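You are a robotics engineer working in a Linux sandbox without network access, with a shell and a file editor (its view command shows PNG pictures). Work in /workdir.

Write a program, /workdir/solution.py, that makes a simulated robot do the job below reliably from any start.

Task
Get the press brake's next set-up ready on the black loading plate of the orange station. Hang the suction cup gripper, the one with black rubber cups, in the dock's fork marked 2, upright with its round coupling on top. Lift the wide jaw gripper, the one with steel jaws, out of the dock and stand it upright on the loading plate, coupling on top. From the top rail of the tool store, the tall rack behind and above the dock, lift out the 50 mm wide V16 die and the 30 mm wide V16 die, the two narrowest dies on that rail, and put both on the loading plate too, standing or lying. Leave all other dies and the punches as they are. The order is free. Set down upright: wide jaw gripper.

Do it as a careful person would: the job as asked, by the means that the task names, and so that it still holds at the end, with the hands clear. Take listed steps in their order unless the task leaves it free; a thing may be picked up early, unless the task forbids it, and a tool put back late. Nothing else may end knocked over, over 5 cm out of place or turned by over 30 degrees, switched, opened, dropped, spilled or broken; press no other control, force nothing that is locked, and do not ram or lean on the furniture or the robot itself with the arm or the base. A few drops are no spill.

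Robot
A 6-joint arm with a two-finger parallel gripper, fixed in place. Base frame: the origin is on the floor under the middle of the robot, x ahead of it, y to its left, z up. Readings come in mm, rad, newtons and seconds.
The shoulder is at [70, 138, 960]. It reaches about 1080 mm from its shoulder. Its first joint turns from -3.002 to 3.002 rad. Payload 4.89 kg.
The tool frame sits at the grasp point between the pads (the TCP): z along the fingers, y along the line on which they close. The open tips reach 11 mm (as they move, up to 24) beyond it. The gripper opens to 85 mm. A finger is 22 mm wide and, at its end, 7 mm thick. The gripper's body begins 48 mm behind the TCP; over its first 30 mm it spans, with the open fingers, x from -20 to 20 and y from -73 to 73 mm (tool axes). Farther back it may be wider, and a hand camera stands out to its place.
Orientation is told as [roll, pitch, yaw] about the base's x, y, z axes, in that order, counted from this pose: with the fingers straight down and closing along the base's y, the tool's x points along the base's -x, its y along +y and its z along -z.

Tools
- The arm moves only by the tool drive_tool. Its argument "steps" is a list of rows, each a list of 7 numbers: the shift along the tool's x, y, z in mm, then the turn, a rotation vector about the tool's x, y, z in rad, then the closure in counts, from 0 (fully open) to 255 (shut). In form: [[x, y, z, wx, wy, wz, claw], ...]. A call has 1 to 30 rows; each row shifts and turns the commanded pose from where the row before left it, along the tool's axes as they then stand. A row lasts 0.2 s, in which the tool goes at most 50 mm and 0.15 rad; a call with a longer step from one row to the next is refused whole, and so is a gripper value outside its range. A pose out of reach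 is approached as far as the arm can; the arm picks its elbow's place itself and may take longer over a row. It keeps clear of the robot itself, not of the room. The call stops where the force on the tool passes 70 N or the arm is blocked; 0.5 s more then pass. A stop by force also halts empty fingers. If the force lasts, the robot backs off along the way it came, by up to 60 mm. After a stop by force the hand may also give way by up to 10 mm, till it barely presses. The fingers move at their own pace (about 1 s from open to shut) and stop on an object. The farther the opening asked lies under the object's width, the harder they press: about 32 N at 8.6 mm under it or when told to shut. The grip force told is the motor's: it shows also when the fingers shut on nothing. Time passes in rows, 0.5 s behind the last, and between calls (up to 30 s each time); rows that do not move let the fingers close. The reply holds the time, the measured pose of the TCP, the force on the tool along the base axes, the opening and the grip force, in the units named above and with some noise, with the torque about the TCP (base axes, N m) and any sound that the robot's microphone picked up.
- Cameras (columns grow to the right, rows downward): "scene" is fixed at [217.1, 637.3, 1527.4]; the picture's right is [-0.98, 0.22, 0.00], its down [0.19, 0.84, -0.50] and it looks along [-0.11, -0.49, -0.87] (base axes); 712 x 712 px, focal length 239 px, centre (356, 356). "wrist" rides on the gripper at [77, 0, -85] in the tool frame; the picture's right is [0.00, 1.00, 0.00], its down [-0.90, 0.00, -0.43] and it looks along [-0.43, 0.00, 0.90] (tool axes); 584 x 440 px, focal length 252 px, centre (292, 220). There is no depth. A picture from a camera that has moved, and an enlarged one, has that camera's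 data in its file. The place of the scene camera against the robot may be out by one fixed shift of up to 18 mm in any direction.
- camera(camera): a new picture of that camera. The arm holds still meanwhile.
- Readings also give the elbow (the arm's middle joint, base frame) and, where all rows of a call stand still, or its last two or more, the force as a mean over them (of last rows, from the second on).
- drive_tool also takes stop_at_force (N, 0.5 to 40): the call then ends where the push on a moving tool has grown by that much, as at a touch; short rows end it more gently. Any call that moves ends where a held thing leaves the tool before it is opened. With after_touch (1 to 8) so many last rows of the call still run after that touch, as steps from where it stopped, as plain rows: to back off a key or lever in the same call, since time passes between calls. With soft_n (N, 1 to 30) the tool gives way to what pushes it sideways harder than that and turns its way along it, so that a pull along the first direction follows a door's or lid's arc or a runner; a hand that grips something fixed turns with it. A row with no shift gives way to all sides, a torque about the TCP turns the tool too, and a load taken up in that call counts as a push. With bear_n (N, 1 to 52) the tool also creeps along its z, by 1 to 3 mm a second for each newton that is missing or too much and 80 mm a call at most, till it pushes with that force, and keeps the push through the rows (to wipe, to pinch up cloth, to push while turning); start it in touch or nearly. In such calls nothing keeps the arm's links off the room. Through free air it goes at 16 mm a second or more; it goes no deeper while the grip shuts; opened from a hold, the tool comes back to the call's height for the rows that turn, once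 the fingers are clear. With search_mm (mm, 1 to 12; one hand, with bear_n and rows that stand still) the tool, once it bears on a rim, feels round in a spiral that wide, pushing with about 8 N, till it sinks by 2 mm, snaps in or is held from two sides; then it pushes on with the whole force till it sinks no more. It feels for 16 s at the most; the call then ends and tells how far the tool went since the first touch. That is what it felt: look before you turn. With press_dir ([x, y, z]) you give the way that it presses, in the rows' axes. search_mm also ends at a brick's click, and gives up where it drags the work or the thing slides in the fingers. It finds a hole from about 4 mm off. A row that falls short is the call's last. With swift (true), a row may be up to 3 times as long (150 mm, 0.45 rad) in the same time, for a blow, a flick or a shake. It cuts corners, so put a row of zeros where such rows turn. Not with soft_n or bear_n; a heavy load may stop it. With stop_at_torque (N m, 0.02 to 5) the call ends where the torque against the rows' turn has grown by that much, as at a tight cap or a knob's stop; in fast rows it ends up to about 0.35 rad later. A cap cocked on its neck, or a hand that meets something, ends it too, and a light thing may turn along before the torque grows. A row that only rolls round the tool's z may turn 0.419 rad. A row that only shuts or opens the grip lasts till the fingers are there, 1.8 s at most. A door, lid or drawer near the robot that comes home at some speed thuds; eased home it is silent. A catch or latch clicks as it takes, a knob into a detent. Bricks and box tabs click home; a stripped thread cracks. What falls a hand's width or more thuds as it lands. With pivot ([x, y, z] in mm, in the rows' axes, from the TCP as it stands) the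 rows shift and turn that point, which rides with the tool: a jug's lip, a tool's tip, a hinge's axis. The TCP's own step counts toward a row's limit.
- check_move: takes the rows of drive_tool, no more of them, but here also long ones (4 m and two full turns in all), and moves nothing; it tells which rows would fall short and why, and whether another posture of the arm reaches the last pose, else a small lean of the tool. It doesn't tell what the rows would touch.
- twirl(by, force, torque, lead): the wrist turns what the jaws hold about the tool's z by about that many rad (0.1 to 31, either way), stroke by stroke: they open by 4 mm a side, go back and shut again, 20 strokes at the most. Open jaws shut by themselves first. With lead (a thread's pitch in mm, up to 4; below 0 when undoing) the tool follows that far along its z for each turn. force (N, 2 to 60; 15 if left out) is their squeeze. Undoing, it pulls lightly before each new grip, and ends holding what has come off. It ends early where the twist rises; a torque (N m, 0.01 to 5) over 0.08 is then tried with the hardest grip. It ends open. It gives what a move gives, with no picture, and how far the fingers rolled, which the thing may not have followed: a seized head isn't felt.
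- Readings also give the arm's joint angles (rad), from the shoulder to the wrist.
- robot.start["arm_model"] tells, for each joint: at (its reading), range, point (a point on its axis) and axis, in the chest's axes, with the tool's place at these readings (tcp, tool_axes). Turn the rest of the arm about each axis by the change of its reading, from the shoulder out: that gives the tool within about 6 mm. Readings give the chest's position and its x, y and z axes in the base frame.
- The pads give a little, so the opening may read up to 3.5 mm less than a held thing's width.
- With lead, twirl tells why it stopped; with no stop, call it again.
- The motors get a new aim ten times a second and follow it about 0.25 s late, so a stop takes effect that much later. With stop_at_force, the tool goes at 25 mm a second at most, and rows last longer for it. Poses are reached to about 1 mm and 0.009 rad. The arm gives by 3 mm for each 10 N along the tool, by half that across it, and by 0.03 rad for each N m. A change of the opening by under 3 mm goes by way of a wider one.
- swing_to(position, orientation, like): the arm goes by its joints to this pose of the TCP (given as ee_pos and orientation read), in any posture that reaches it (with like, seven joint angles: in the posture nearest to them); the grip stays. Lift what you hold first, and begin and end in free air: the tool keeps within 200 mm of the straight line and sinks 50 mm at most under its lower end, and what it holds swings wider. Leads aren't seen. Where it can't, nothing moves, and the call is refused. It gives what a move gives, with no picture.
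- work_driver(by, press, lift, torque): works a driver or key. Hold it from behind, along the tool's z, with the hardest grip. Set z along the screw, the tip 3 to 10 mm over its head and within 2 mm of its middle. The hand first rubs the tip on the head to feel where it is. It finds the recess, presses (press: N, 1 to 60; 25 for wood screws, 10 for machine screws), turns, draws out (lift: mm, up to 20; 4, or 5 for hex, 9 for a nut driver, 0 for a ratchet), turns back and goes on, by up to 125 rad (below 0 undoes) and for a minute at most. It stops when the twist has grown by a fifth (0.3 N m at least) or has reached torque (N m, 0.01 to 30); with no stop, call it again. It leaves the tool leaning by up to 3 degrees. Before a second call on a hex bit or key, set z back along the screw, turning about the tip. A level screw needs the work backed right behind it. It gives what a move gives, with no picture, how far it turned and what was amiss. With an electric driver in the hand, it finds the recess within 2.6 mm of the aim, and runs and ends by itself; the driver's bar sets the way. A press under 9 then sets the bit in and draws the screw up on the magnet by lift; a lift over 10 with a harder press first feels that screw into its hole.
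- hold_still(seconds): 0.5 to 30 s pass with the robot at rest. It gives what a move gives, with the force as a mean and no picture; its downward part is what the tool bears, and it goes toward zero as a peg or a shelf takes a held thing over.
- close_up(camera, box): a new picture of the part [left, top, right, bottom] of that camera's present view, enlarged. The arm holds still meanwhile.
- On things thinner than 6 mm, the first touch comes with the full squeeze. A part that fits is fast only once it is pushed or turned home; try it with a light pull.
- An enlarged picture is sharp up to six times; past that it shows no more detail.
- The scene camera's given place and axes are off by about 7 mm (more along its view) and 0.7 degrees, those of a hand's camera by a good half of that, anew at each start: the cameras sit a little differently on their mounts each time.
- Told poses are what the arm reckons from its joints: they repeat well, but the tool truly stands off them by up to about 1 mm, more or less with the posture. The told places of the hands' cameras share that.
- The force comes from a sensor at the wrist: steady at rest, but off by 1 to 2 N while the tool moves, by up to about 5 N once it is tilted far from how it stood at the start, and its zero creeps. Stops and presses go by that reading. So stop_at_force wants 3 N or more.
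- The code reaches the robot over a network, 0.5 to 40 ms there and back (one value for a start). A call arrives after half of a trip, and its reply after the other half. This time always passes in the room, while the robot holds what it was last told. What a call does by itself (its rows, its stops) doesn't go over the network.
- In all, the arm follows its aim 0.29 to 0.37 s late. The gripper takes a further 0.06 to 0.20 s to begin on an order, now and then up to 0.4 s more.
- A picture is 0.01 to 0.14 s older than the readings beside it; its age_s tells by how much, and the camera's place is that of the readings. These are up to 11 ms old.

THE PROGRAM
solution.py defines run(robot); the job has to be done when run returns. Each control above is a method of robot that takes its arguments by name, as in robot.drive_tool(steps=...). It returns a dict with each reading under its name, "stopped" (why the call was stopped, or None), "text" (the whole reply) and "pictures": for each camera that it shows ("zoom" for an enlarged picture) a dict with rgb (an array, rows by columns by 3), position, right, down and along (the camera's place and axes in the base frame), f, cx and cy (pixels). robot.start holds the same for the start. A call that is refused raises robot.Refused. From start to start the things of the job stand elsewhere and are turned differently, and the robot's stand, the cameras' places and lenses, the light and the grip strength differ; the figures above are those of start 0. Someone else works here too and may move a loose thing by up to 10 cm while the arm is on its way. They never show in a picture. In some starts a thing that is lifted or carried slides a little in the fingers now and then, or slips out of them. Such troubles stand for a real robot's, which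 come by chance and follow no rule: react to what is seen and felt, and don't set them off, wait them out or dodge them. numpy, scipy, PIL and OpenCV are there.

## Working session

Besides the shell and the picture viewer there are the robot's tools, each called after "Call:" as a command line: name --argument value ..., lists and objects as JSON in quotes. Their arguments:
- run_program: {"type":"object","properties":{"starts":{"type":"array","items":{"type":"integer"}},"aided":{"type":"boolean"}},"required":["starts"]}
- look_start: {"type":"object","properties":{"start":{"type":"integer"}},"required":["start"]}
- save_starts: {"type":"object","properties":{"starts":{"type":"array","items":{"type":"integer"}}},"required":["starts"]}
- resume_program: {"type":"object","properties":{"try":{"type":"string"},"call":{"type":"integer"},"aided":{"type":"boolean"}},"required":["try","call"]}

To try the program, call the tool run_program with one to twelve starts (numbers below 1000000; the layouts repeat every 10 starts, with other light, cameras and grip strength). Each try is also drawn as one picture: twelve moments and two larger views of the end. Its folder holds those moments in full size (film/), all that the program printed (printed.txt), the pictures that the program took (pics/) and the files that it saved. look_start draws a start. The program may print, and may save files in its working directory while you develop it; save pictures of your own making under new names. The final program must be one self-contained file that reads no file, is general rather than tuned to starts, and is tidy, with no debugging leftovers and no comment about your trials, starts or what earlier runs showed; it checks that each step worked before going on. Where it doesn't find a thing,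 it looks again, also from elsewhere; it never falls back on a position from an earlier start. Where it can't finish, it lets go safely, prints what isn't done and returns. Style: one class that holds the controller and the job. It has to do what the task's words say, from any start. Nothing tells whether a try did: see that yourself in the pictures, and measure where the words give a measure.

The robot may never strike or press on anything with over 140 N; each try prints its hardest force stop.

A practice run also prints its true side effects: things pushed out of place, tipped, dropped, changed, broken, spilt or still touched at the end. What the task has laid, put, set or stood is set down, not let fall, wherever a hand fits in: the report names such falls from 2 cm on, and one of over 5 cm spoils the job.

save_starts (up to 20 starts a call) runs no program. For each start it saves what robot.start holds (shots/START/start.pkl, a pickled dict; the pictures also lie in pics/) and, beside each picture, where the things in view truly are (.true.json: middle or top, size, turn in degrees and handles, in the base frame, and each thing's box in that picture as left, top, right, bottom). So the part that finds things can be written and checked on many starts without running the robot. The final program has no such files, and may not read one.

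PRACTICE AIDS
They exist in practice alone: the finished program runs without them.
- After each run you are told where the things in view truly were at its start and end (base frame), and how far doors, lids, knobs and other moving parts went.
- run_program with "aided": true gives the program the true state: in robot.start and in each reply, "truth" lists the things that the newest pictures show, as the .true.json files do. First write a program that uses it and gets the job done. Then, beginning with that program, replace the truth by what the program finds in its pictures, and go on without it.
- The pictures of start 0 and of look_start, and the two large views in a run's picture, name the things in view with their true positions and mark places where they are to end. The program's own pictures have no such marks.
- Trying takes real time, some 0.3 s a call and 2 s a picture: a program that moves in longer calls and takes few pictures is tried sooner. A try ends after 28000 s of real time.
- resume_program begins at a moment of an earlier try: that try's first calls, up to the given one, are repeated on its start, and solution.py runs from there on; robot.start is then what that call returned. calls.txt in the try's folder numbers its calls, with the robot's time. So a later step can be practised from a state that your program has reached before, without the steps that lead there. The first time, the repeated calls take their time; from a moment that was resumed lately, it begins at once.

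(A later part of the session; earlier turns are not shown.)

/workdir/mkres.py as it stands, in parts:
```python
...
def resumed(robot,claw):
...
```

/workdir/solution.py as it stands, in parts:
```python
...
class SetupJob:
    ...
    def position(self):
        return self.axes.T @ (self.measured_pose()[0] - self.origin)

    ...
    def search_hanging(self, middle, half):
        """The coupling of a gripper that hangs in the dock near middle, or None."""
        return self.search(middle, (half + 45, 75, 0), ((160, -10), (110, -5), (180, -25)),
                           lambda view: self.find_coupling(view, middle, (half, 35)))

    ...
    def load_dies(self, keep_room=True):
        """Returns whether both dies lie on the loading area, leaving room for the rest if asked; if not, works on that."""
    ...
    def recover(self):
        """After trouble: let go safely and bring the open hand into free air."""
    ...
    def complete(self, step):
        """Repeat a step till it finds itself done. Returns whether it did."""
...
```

View /workdir/v/a.png

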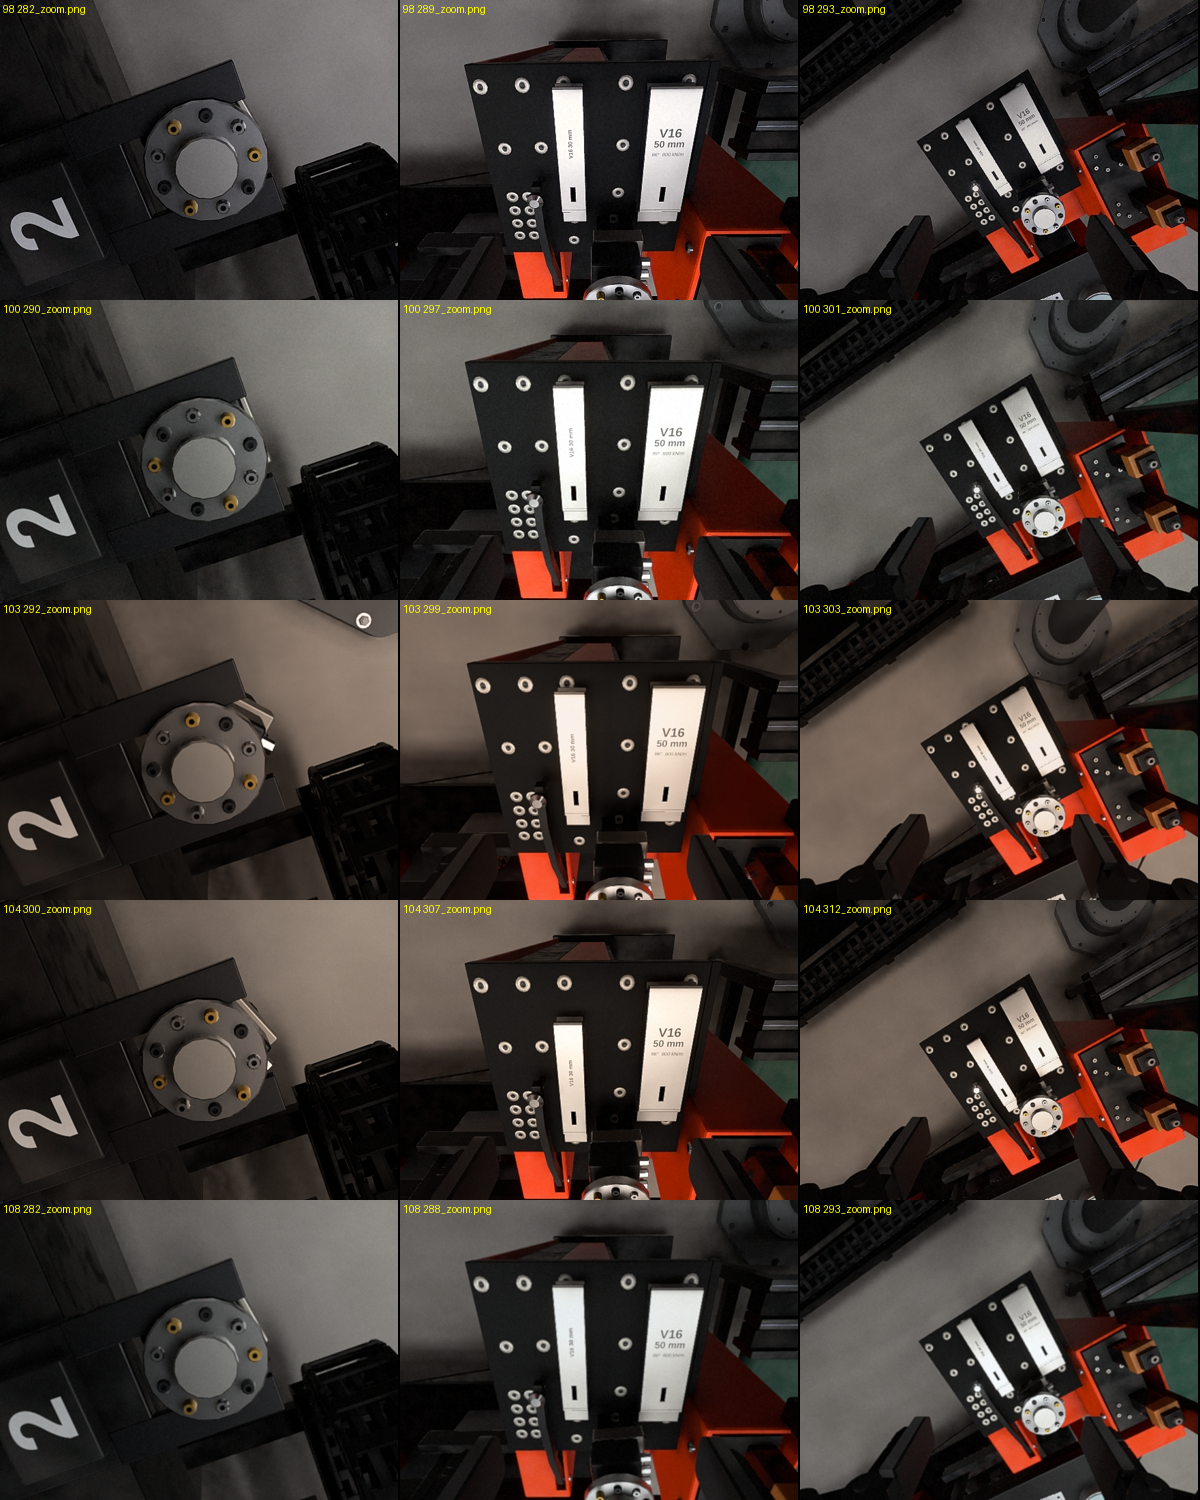

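```bash
cd /workdir && head -c 1500 runs/080_start104/calls.txt; echo; for s in 98 99 100 101 102 103 104 105 106 107 108 109; do echo "$s: thud/sound $(grep -ciE 'thud|sound|click|crack' runs/080_start$s/calls.txt)  left/slip $(grep -ciE 'slip|left the|leaves' runs/080_start$s/calls.txt) wristpics $(ls runs/080_start$s/pics/*_wrist.png | wc -l) zooms $(ls runs/080_start$s/pics/*_zoom.png | wc -l)"; done
```

```text
1 2.6 s drive_tool
2 2.7 s check_move
3 8.0 s drive_tool
4 8.0 s close_up
5 8.2 s check_move
6 11.9 s drive_tool
7 11.9 s close_up
8 12.3 s check_move
9 15.3 s drive_tool
10 15.4 s close_up
11 15.7 s check_move
12 20.0 s drive_tool
13 20.0 s close_up
14 20.3 s check_move
15 23.0 s drive_tool
16 23.0 s close_up
17 23.4 s check_move
18 30.1 s drive_tool
19 31.6 s drive_tool
20 31.6 s close_up
21 31.6 s check_move
22 35.7 s drive_tool
23 35.7 s close_up
24 35.8 s check_move
25 35.8 s check_move
26 35.8 s check_move
27 37.7 s drive_tool
28 37.7 s check_move
29 40.0 s drive_tool
30 40.0 s close_up
31 40.1 s check_move
32 43.0 s drive_tool
33 43.0 s close_up
34 43.0 s check_move
35 46.5 s drive_tool
36 46.5 s close_up
37 48.5 s drive_tool
38 48.5 s check_move
39 54.2 s drive_tool
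40 54.2 s close_up
41 56.5 s drive_tool
42 57.8 s drive_tool
43 59.5 s drive_tool
44 59.5 s close_up
45 61.2 s drive_tool
46 62.5 s drive_tool
47 65.0 s drive_tool
48 66.9 s drive_tool
49 68.8 s drive_tool
50 72.1 s drive_tool
51 78.8 s drive_tool
52 80.2 s drive_tool
53 82.9 s drive_tool
54 83.0 s close_up
55 85.0 s drive_tool
56 88.5 s drive_tool
57 89.3 s drive_tool
58 91.6 s drive_tool
59 92.9 s drive_tool
60 94.4 s drive_tool
61 96.3 s drive_tool
62 98.0 s drive_tool
63 100.0 s drive_tool
64 101.7 s drive_tool
65 101.7 s close_up
66 103.4 s drive_tool
67 105.3 s drive_tool
68 107.0 s drive_tool
69 108.2 s drive_tool
70 110.5 s drive_tool
71 111.4 s drive_tool
72 113.6 s drive_tool
73 114.8 s drive_too
98: thud/sound 0  left/slip 0 wristpics 3 zooms 34
99: thud/sound 0  left/slip 0 wristpics 3 zooms 34
100: thud/sound 0  left/slip 0 wristpics 3 zooms 34
101: thud/sound 0  left/slip 0 wristpics 3 zooms 34
102: thud/sound 0  left/slip 0 wristpics 3 zooms 34
103: thud/sound 0  left/slip 0 wristpics 3 zooms 35
104: thud/sound 0  left/slip 0 wristpics 4 zooms 34
105: thud/sound 0  left/slip 0 wristpics 3 zooms 39
106: thud/sound 0  left/slip 0 wristpics 3 zooms 34
107: thud/sound 0  left/slip 0 wristpics 3 zooms 34
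108: thud/sound 0  left/slip 0 wristpics 3 zooms 34
109: thud/sound 0  left/slip 0 wristpics 3 zooms 34
```

```bash
cd /workdir && cat > v/chk2.py <<'EOF'
import sys,glob,json,numpy as np
from PIL import Image,ImageDraw
run=sys.argv[1]; s=sys.argv[2]; lo=int(sys.argv[3]); hi=int(sys.argv[4])
fs=[f for f in sorted(glob.glob(f'runs/{run}_start{s}/pics/*.png')) if lo<=int(f.split('/')[-1][:3])<=hi]
cols=5
o=Image.new('RGB',(320*cols,250*((len(fs)+cols-1)//cols)))
for i,f in enumerate(fs):
    im=Image.open(f).convert('RGB');im.thumbnail((320,250));ImageDraw.Draw(im).text((3,3),s+' '+f.split('/')[-1],fill=(255,255,0));o.paste(im,(320*(i%cols),250*(i//cols)))
o.save('v/a.png');print(len(fs))
EOF
python v/chk2.py 080 104 100 320
```

```text
22
```

View /workdir/v/a.png

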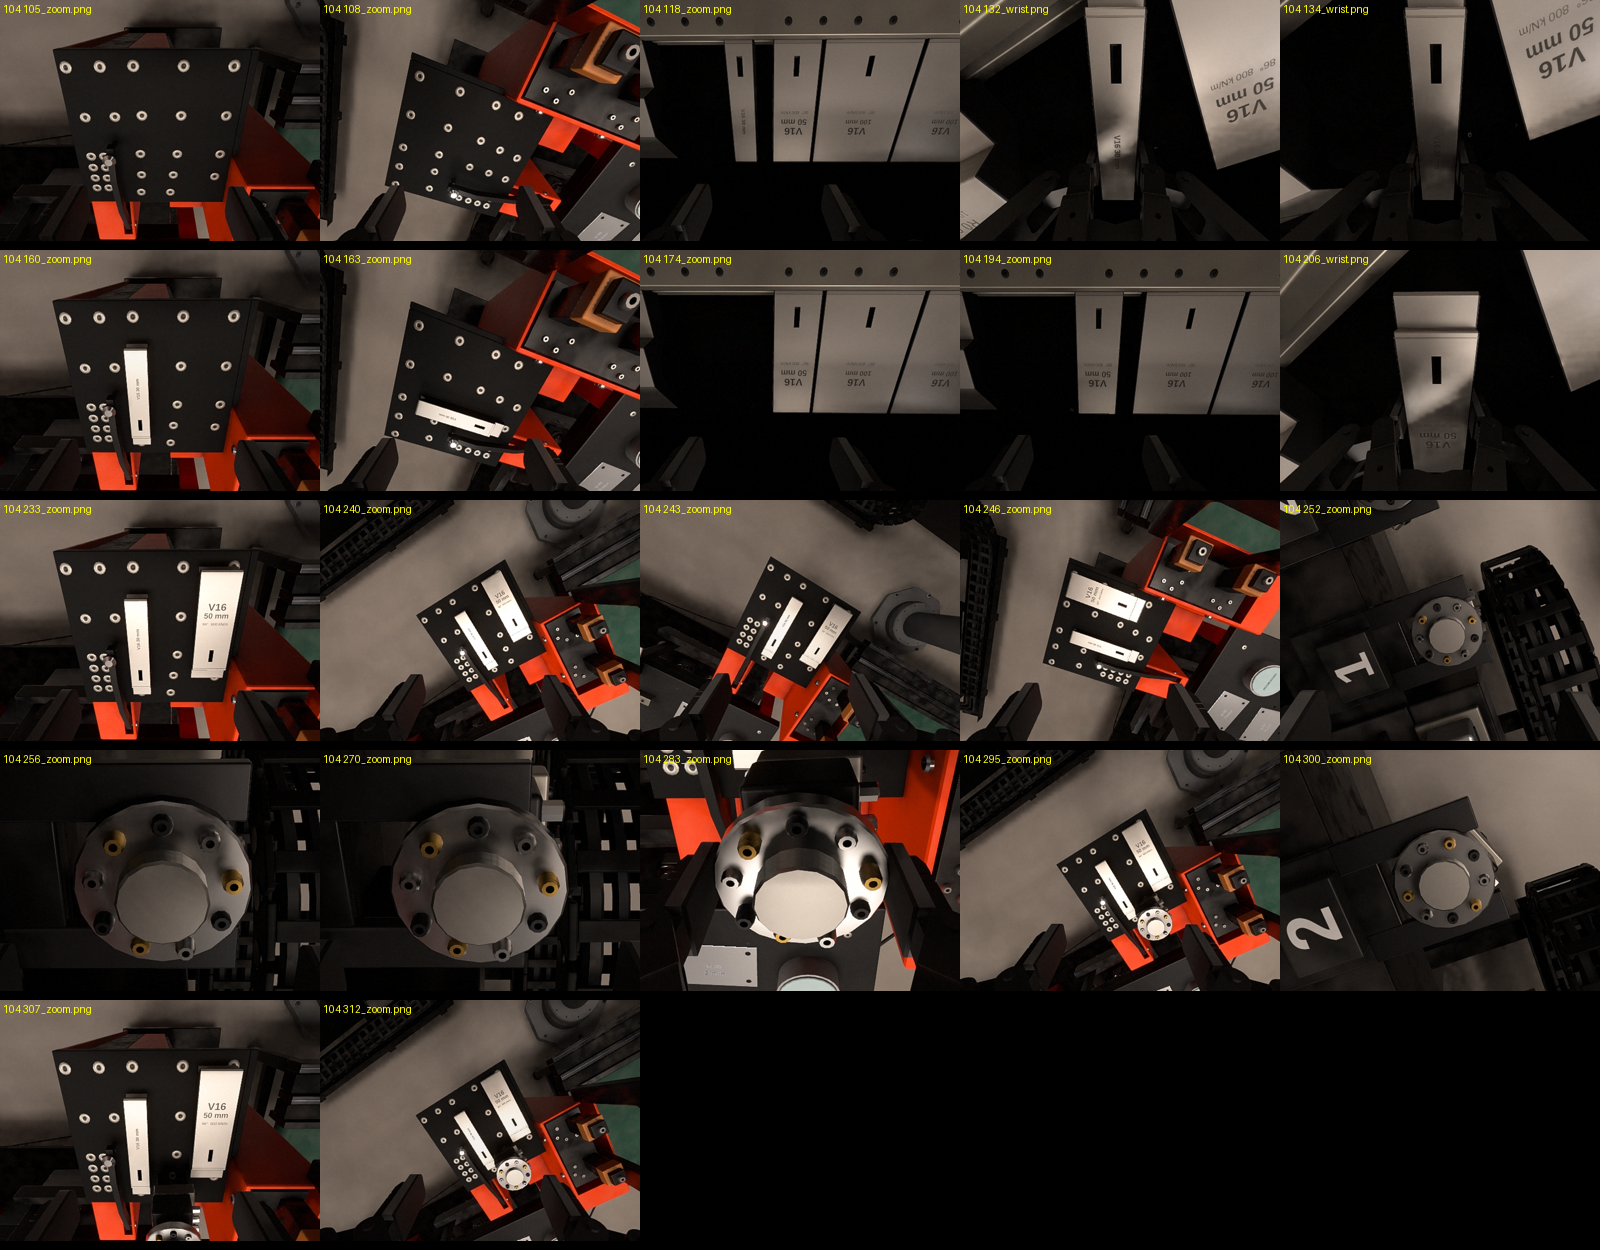

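```bash
cd /workdir && cat > v/chk3.py <<'EOF'
import sys,glob,json,numpy as np
from PIL import Image,ImageDraw
run=sys.argv[1]; fs=[]
for s in sys.argv[2:]:
    fs+=[(s,f) for f in sorted(glob.glob(f'runs/{run}_start{s}/pics/*_wrist.png'))[1:]]
cols=7
o=Image.new('RGB',(230*cols,330*((len(fs)+cols-1)//cols)))
for i,(s,f) in enumerate(fs):
    im=Image.open(f).convert('RGB');w,h=im.size;im=im.crop((w//2-150,0,w//2+150,h));im=im.point(lambda v:255*(v/255)**0.6);im.thumbnail((228,328));ImageDraw.Draw(im).text((3,3),s+' '+f.split('/')[-1],fill=(255,255,0));o.paste(im,(230*(i%cols),330*(i//cols)))
o.save('v/a.png');print(len(fs))
EOF
python v/chk3.py 080 98 99 100 101 102 103 104 105 106 107 108 109; cat mkres.py; ls runs/064_start95 runs/065_start95 | head -60; ls dev
```

```text
25
"""mkres.py RUN VNUM script : builds solution.py for a resume experiment"""
import sys,pickle,json,numpy as np
run,v,script=sys.argv[1:4]
d=pickle.load(open(f'runs/{run}/v{int(v):03d}.pkl','rb'))
L=json.load(open(f'runs/{run}/pics/000_wrist.json'))
tool=d['cell']@d['tool']; tcp=d['origin']+d['cell']@d['tcp']
state=dict(origin=d['origin'].tolist(),axes=d['cell'].tolist(),mount=d['mount'].tolist(),f=L['f'],cx=L['cx'],cy=L['cy'])
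src=open('dev/core.py').read()+open('dev/tail.py').read()+f'''
STATE={state!r}
def resumed(robot,claw):
    j=Dev.__new__(Dev); j.robot=robot; j.reading=robot.start
    pic=robot.camera(camera='wrist')['pictures']['wrist']
    class R: pass
    r=R(); r.start=dict(robot.start,pictures=dict(wrist=pic))
    SetupJob.__init__(j,r); j.robot=robot
    j.origin,j.axes,j.mount=[np.array(STATE[k]) for k in ('origin','axes','mount')]
    j.claw=claw; j.seat=LABEL+LABEL_TO_SEAT
    return j
'''+open(script).read()+'''
def run(robot):
    try:
        experiment(robot)
    except Exception:
        print(traceback.format_exc())
'''
open('solution.py','w').write(src)
runs/064_start95:
calls.txt
film
film.png
pics
printed.txt
solution.py

runs/065_start95:
calls.txt
film
film.png
log.txt
pics
printed.txt
solution.py
v001.pkl
v002.pkl
v003.pkl
v004.pkl
v005.pkl
v006.pkl
v007.pkl
v008.pkl
v009.pkl
v010.pkl
v011.pkl
v012.pkl
v013.pkl
v014.pkl
v015.pkl
v016.pkl
v017.pkl
v018.pkl
v019.pkl
v020.pkl
v021.pkl
v022.pkl
v023.pkl
v024.pkl
v025.pkl
v026.pkl
v027.pkl
v028.pkl
v029.pkl
v030.pkl
v031.pkl
v032.pkl
v033.pkl
v034.pkl
v035.pkl
v036.pkl
v037.pkl
core.py
core_v1.py
core_v2.py
core_v3.py
core_v4.py
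core_v5.py
core_v6.py
core_v7.py
e1.py
e2.py
e3.py
e4.py
e5.py
e6.py
e7.py
final_v6.py
final_v7.py
lib.py
load.py
tail.py
x1.py
x2.py
x3.py
x4.py
x5.py
x6.py
x7.py
x8.py
```

View /workdir/v/a.png

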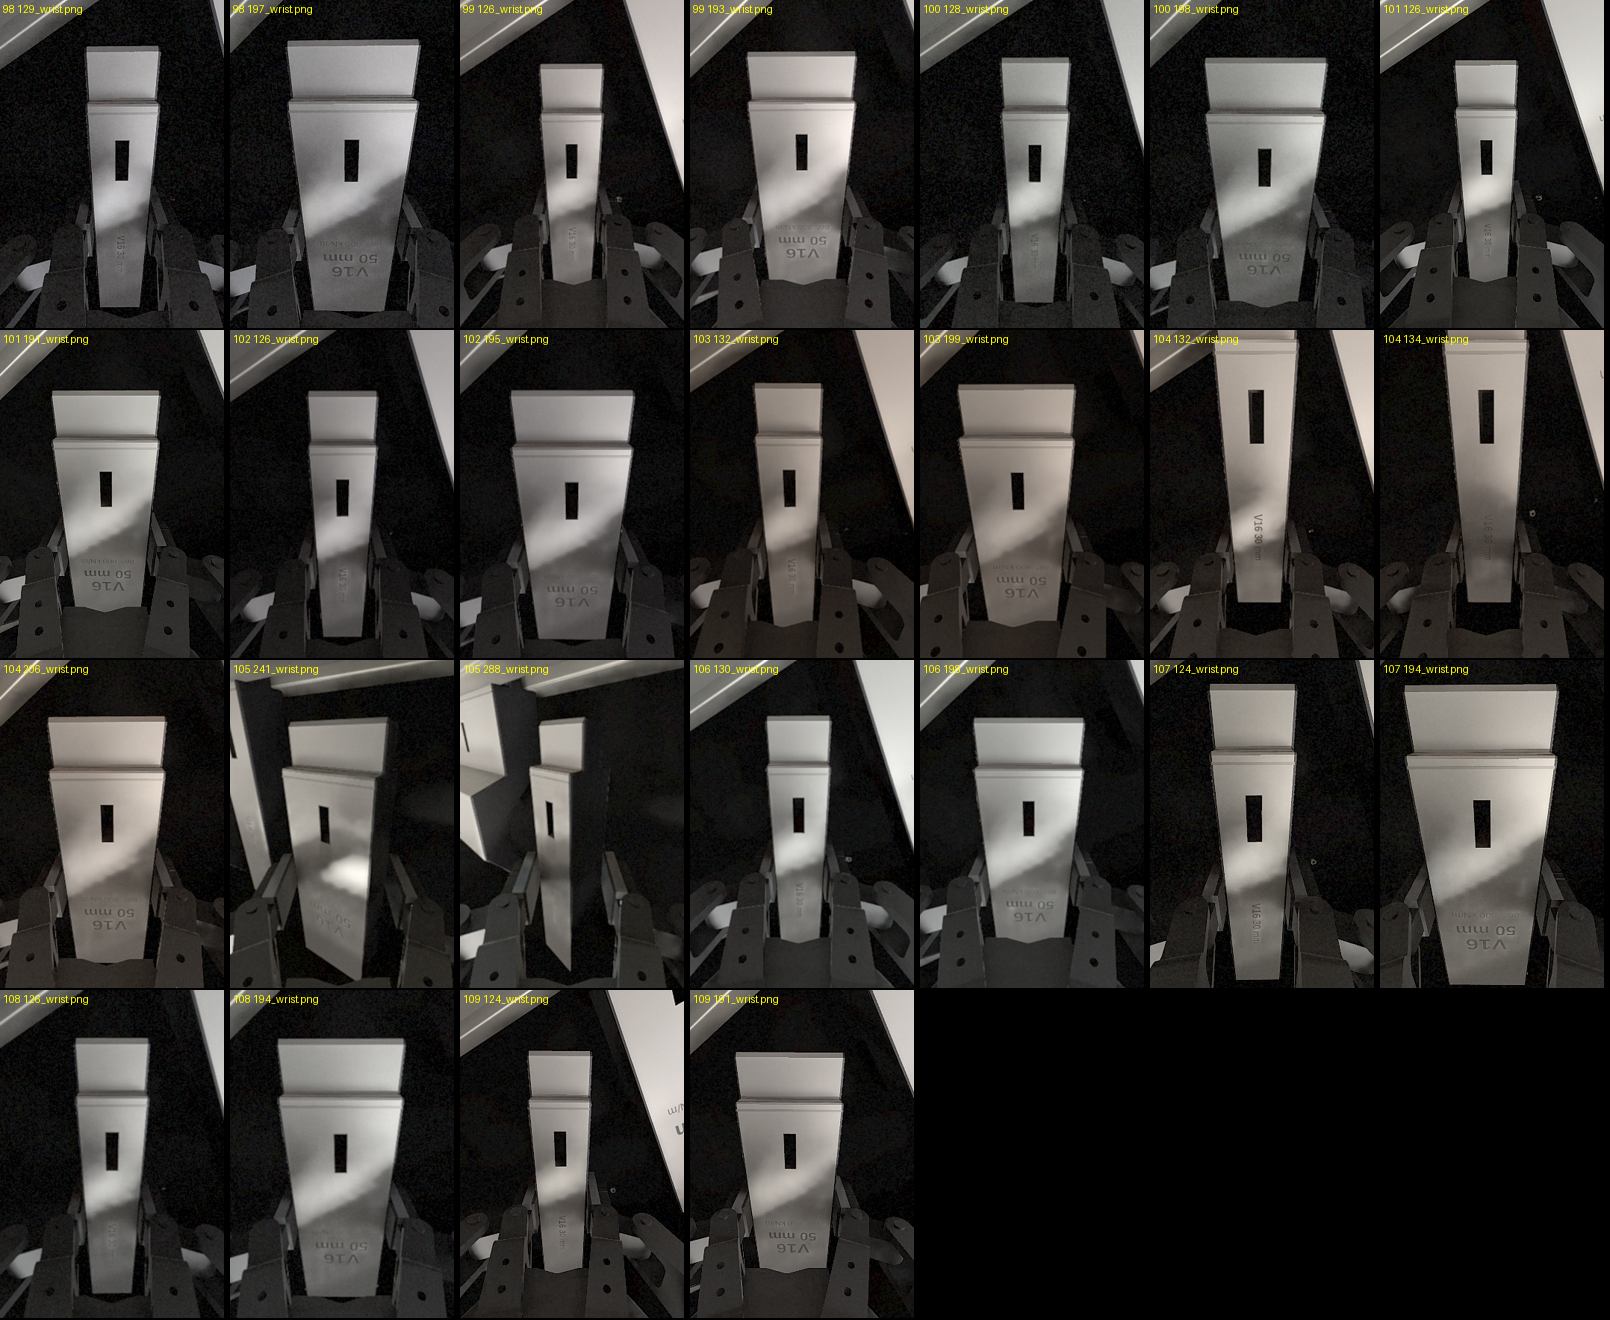

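```bash
cd /workdir && python v/chk2.py 080 103 30 320 && cp v/a.png v/b.png && python v/chk2.py 080 105 30 420; sed -n 240,262p runs/064_start95/calls.txt; cat runs/064_start95/printed.txt; cat dev/x8.py; cat dev/tail.py
```

```text
30
34
240 366.2 s drive_tool
241 368.2 s drive_tool
242 371.2 s drive_tool
243 372.8 s drive_tool
244 375.9 s drive_tool
245 378.1 s drive_tool
246 384.1 s drive_tool
247 388.2 s drive_tool
248 395.0 s drive_tool
249 397.1 s drive_tool
250 402.8 s drive_tool
251 404.0 s drive_tool
252 408.0 s drive_tool
253 410.6 s drive_tool
254 412.0 s drive_tool
255 413.4 s drive_tool
256 414.8 s drive_tool
257 416.2 s drive_tool
258 417.6 s drive_tool
259 419.0 s drive_tool
260 420.4 s drive_tool
261 421.7 s drive_tool
262 423.1 s drive_tool
Trouble: the held thing slipped out of the fingers.
Trouble: a pose is out of the arm's reach.
Trouble: a pose is out of the arm's reach.
Trouble: a pose is out of the arm's reach.
Trouble: the wide jaw gripper was not found in the dock.
Trouble: the wide jaw gripper was not found in the dock.
Trouble: the wide jaw gripper was not found in the dock.
Trouble: the wide jaw gripper was not found in the dock.
Not done: the suction cup gripper in fork 2; the 30 mm and 50 mm dies on the plate; the wide jaw gripper upright on the plate.
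def experiment(robot):
    j=resumed(robot,255)
    held(j)
    p=j.position; t=j.tool
    j.move(p+[0,70,10],step=10); held(j)
    for a in (25,15,8,0,0,0):
        j.move(p+[30,70,10],j.turn(Y,-np.radians(a))@j.tool_level(),step=10); robot.hold_still(seconds=2); print(a); held(j)


# ---- development wrapper
import pickle, traceback, time, builtins
LOG=open('log.txt','w')
def log(*a): builtins.print(*a,file=LOG,flush=True)
np.set_printoptions(suppress=True, linewidth=200, precision=2)
class Dev(SetupJob):
    n = 0
    def note(self, *what):
        log('   ', *[np.round(w, 2) if isinstance(w, (float, np.floating, np.ndarray)) else w for w in what])
    def keep(self, v):
        Dev.n += 1
        d = dict(v, origin=self.origin, cell=self.axes, mount=self.mount, tcp=self.position, tool=self.tool, width=self.reading['gripper_width'])
        pickle.dump(d, open('v%03d.pkl' % Dev.n, 'wb')); log('  pic', Dev.n, v['camera'], round(v['f']))
        return v
    def look(self, *a): return self.keep(super().look(*a))
    def close_up(self, *a): return self.keep(super().close_up(*a))
    def follow(self, poses, **o):
        import inspect
        try: st = super().follow(poses, **o)
        except RuntimeError:
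            log('SLIP', self.reading['clock'], self.position.round(), self.reading['stopped']); print('slip at', self.position.round()); raise
        r = self.reading
        who = '/'.join(f.function for f in inspect.stack()[1:4] if f.function not in ('glide',))
        log('%6.1f %-42s' % (r['clock'], who), self.position.round(1), 'e', (self.axes.T @ (self.measured_pose()[0] - self.aim[0])).round(1), 'F', (self.axes.T @ r['contact_force']).round(1), 'T', (self.axes.T @ r['wrist_torque']).round(2), 'w', r['gripper_width'], r['grip_force'], (r['stopped'] or '')[:110], r.get('heard', ''))
        if 'left the tool' in (r['stopped'] or '') or r.get('heard'): print(r['clock'], who, self.position.round(), r['stopped'], r.get('heard'))
        return st
def run(robot):
    job = Dev(robot)
    try:
        job.run()
    except Exception:
        print(traceback.format_exc()[-600:]); print(job.reading['text'][:300])
        robot.hold_still(seconds=2); job.look(); job.look('scene')
def held(job, word='sixteen'):
    r = job.robot.camera(camera='wrist'); job.keep(job.make_view(r['pictures']['wrist'], 'wrist'))
    p, R = job.measured_pose()
    for t in r.get('truth', []):
        if word in t['name'] and 'centre' in t and np.linalg.norm(t['centre'] - p) < 50:
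            print('   HELD', t['name'], t['size'], 'in tool', (R.T @ (t['centre'] - p)).round(1), 'yaw', t['yaw'], 'tilt', t['tilt'], {k: v for k, v in t.items() if k not in ('name', 'size', 'centre', 'yaw', 'tilt', 'box')})
```

View /workdir/v/b.png

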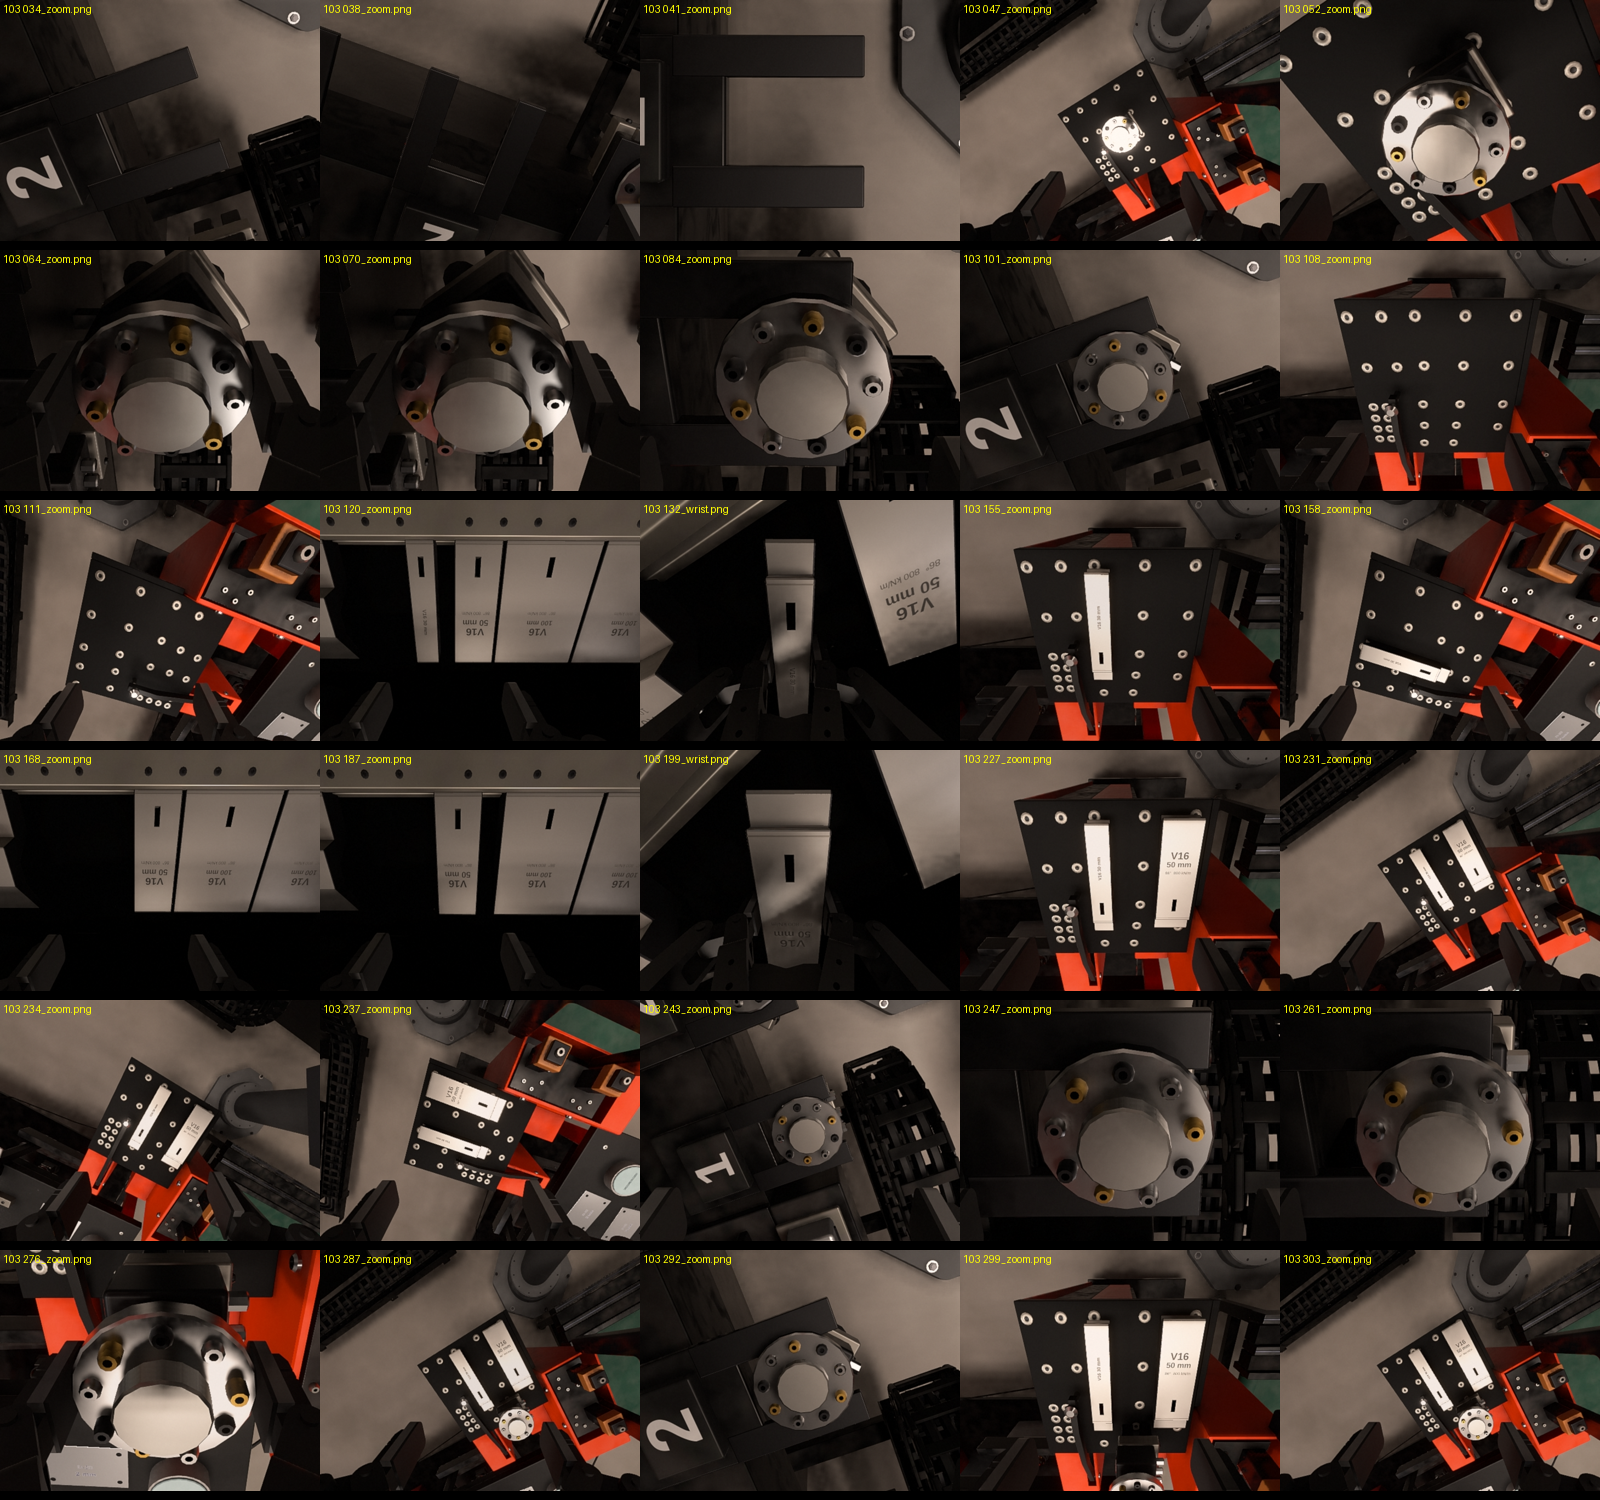

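View /workdir/v/a.png

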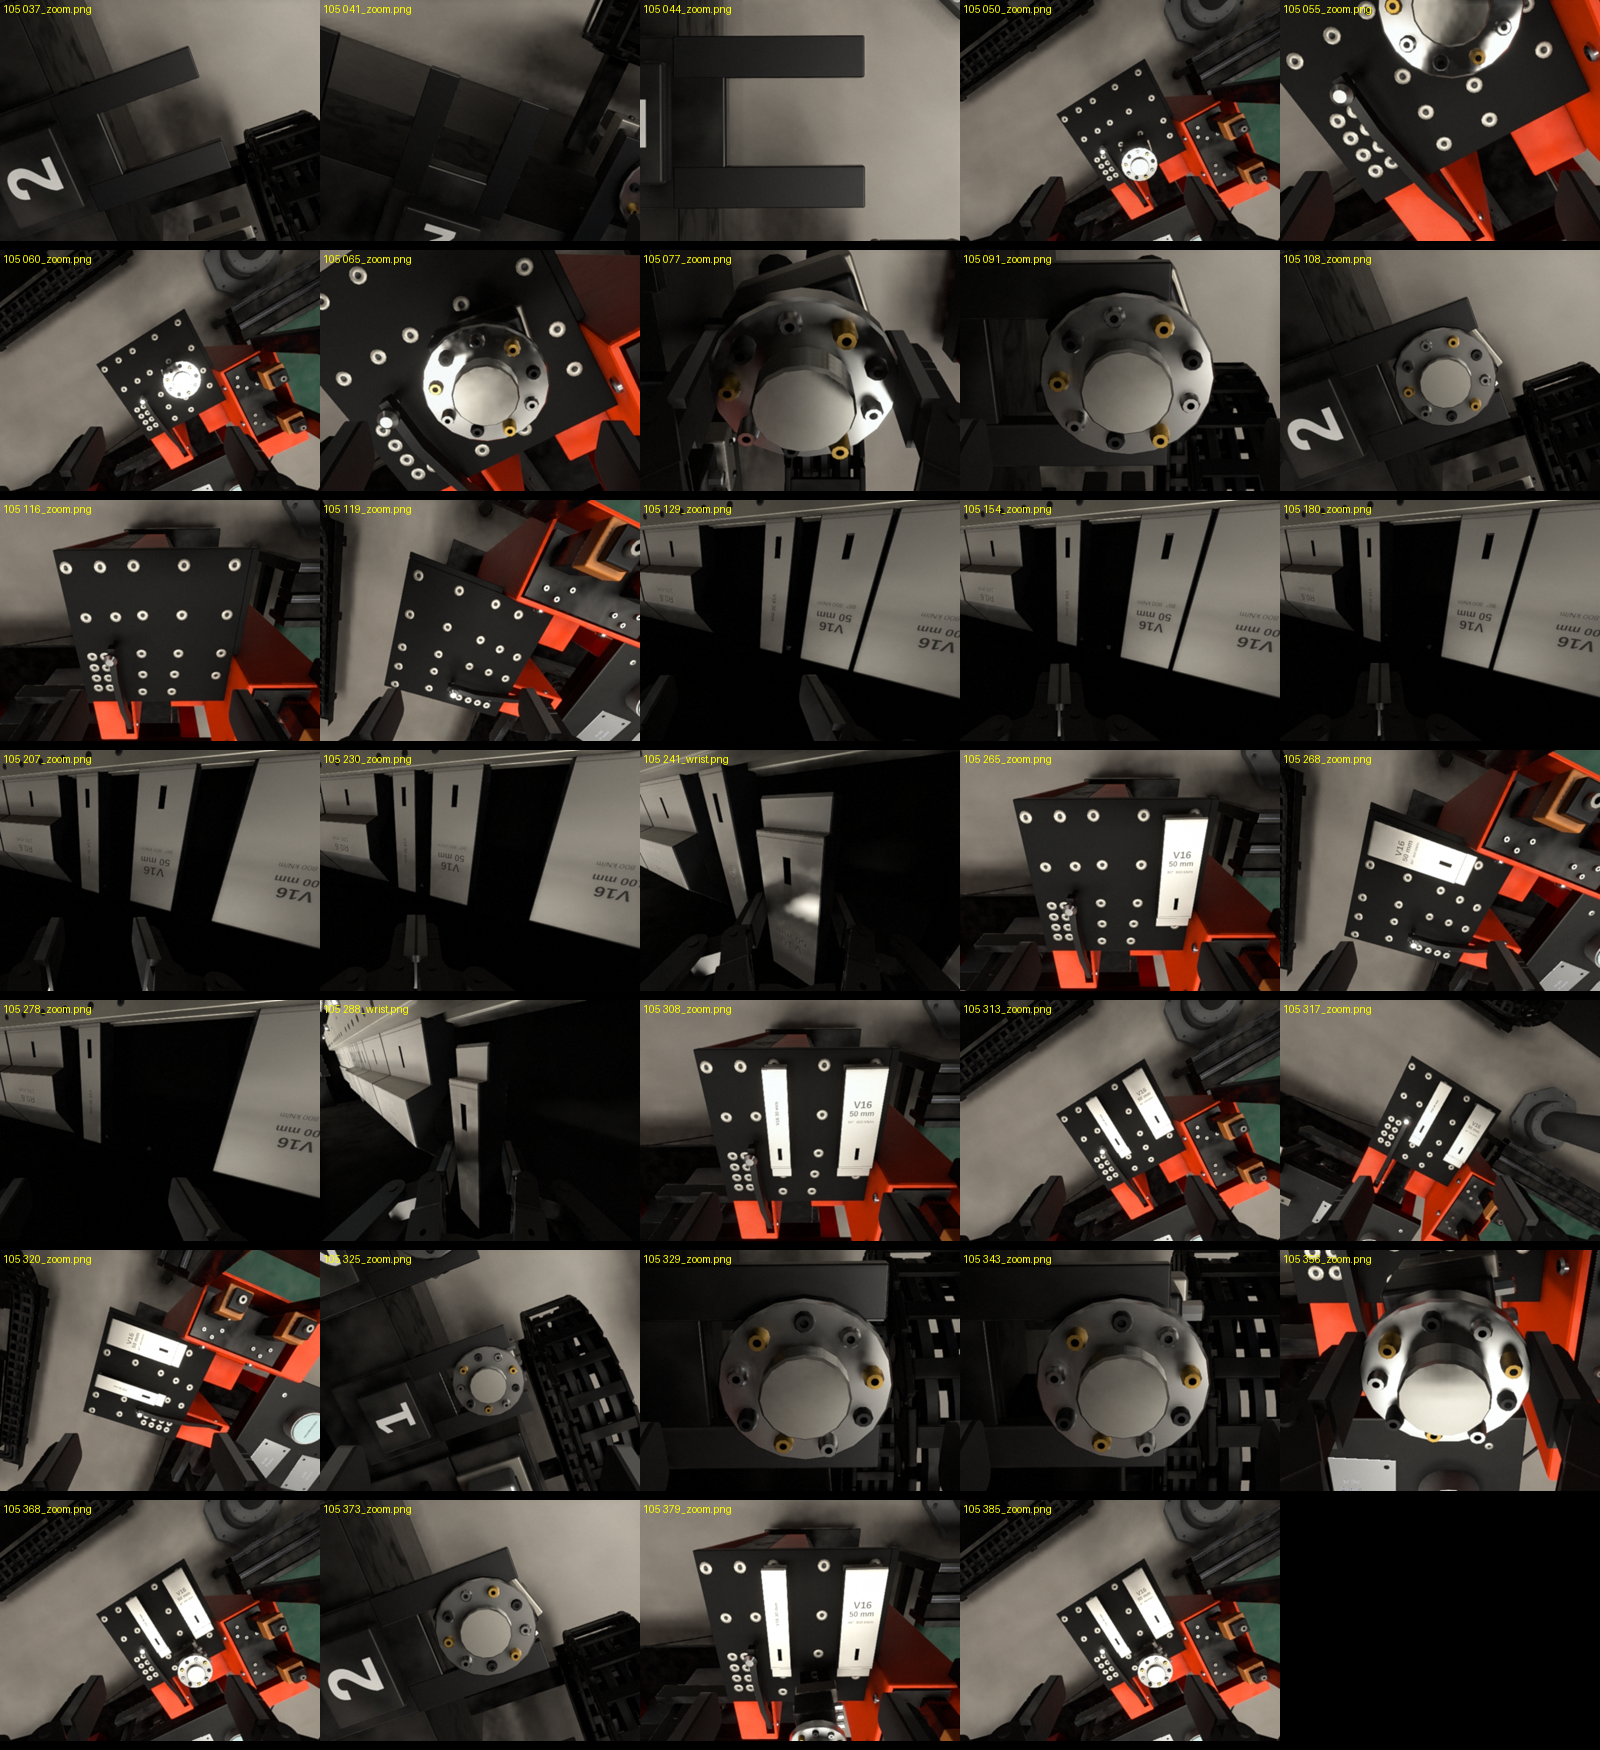

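```bash
cd /workdir && cat > dev/x9.py <<'EOF'
def experiment(robot):
    j=resumed(robot,255)
    print('at', j.position.round(), 'width', j.reading['gripper_width'])
    j.recover()
    print('recovered at', j.position.round())
    print('dies', j.complete(j.load_dies))
    print('wide jaw', j.complete(j.stand_wide_jaw_gripper))
    print('fork', j.search_hanging(j.seat, 15))
    print('dies', j.complete(lambda: j.load_dies(keep_room=False)))
    print('wide jaw', j.complete(j.stand_wide_jaw_gripper))
EOF
python mkres.py 065_start95 25 dev/x9.py && python -c "import ast;ast.parse(open('solution.py').read())"
```

```text
(no output)
```

Call:
resume_program --try "064_start95" --call 250

```text
start 95: the program ran to its end; ended at 730 s after 217 calls; force stops 0; side effects: none; picture: runs/081_start95/film.png
truly, at the start (base frame, mm): suction cup gripper middle [766.0, -258.0, 867.0], turned 123.0 degrees; second gripper fork top [8.0, -549.0, 668.0], turned 135.0 degrees; wide jaw gripper middle [115.0, -655.0, 735.0], turned 135.0 degrees; black loading plate top [714.0, -276.0, 800.0], turned 135.0 degrees; thickness feeler arm middle [854.0, -266.0, 808.0], turned to -0.0 degrees (shut 0.0, open 40.0)
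truly, at the end (base frame, mm): suction cup gripper middle [8.0, -549.0, 735.0], turned 60.0 degrees; second gripper fork top [8.0, -549.0, 668.0], turned 135.0 degrees; wide jaw gripper middle [775.0, -224.0, 867.0], turned -139.0 degrees; black loading plate top [714.0, -276.0, 800.0], turned 135.0 degrees; vee-sixteen die middle [658.0, -256.0, 814.0], turned 135.0 degrees; vee-sixteen die middle [727.0, -308.0, 828.0], turned -164.0 degrees; thickness feeler arm middle [854.0, -266.0, 808.0], turned to -0.0 degrees (shut 0.0, open 40.0)
truly, parts that move: thickness feeler arm turns from 0 (shut) to 40 (open) degrees: -0 at the start, -0 to -0 on the way, -0 at the end
at [  85.  -39. 1001.] width 0.0
recovered at [ 100.  -41. 1079.]
Trouble: the dies were not found on the top rail.
Trouble: the dies were not found on the top rail.
Trouble: the die on the plate could not be gripped.
Trouble: the dies were not found on the top rail.
dies False
wide jaw True
fork [-307. -693.  790.]
dies True
wide jaw True
```

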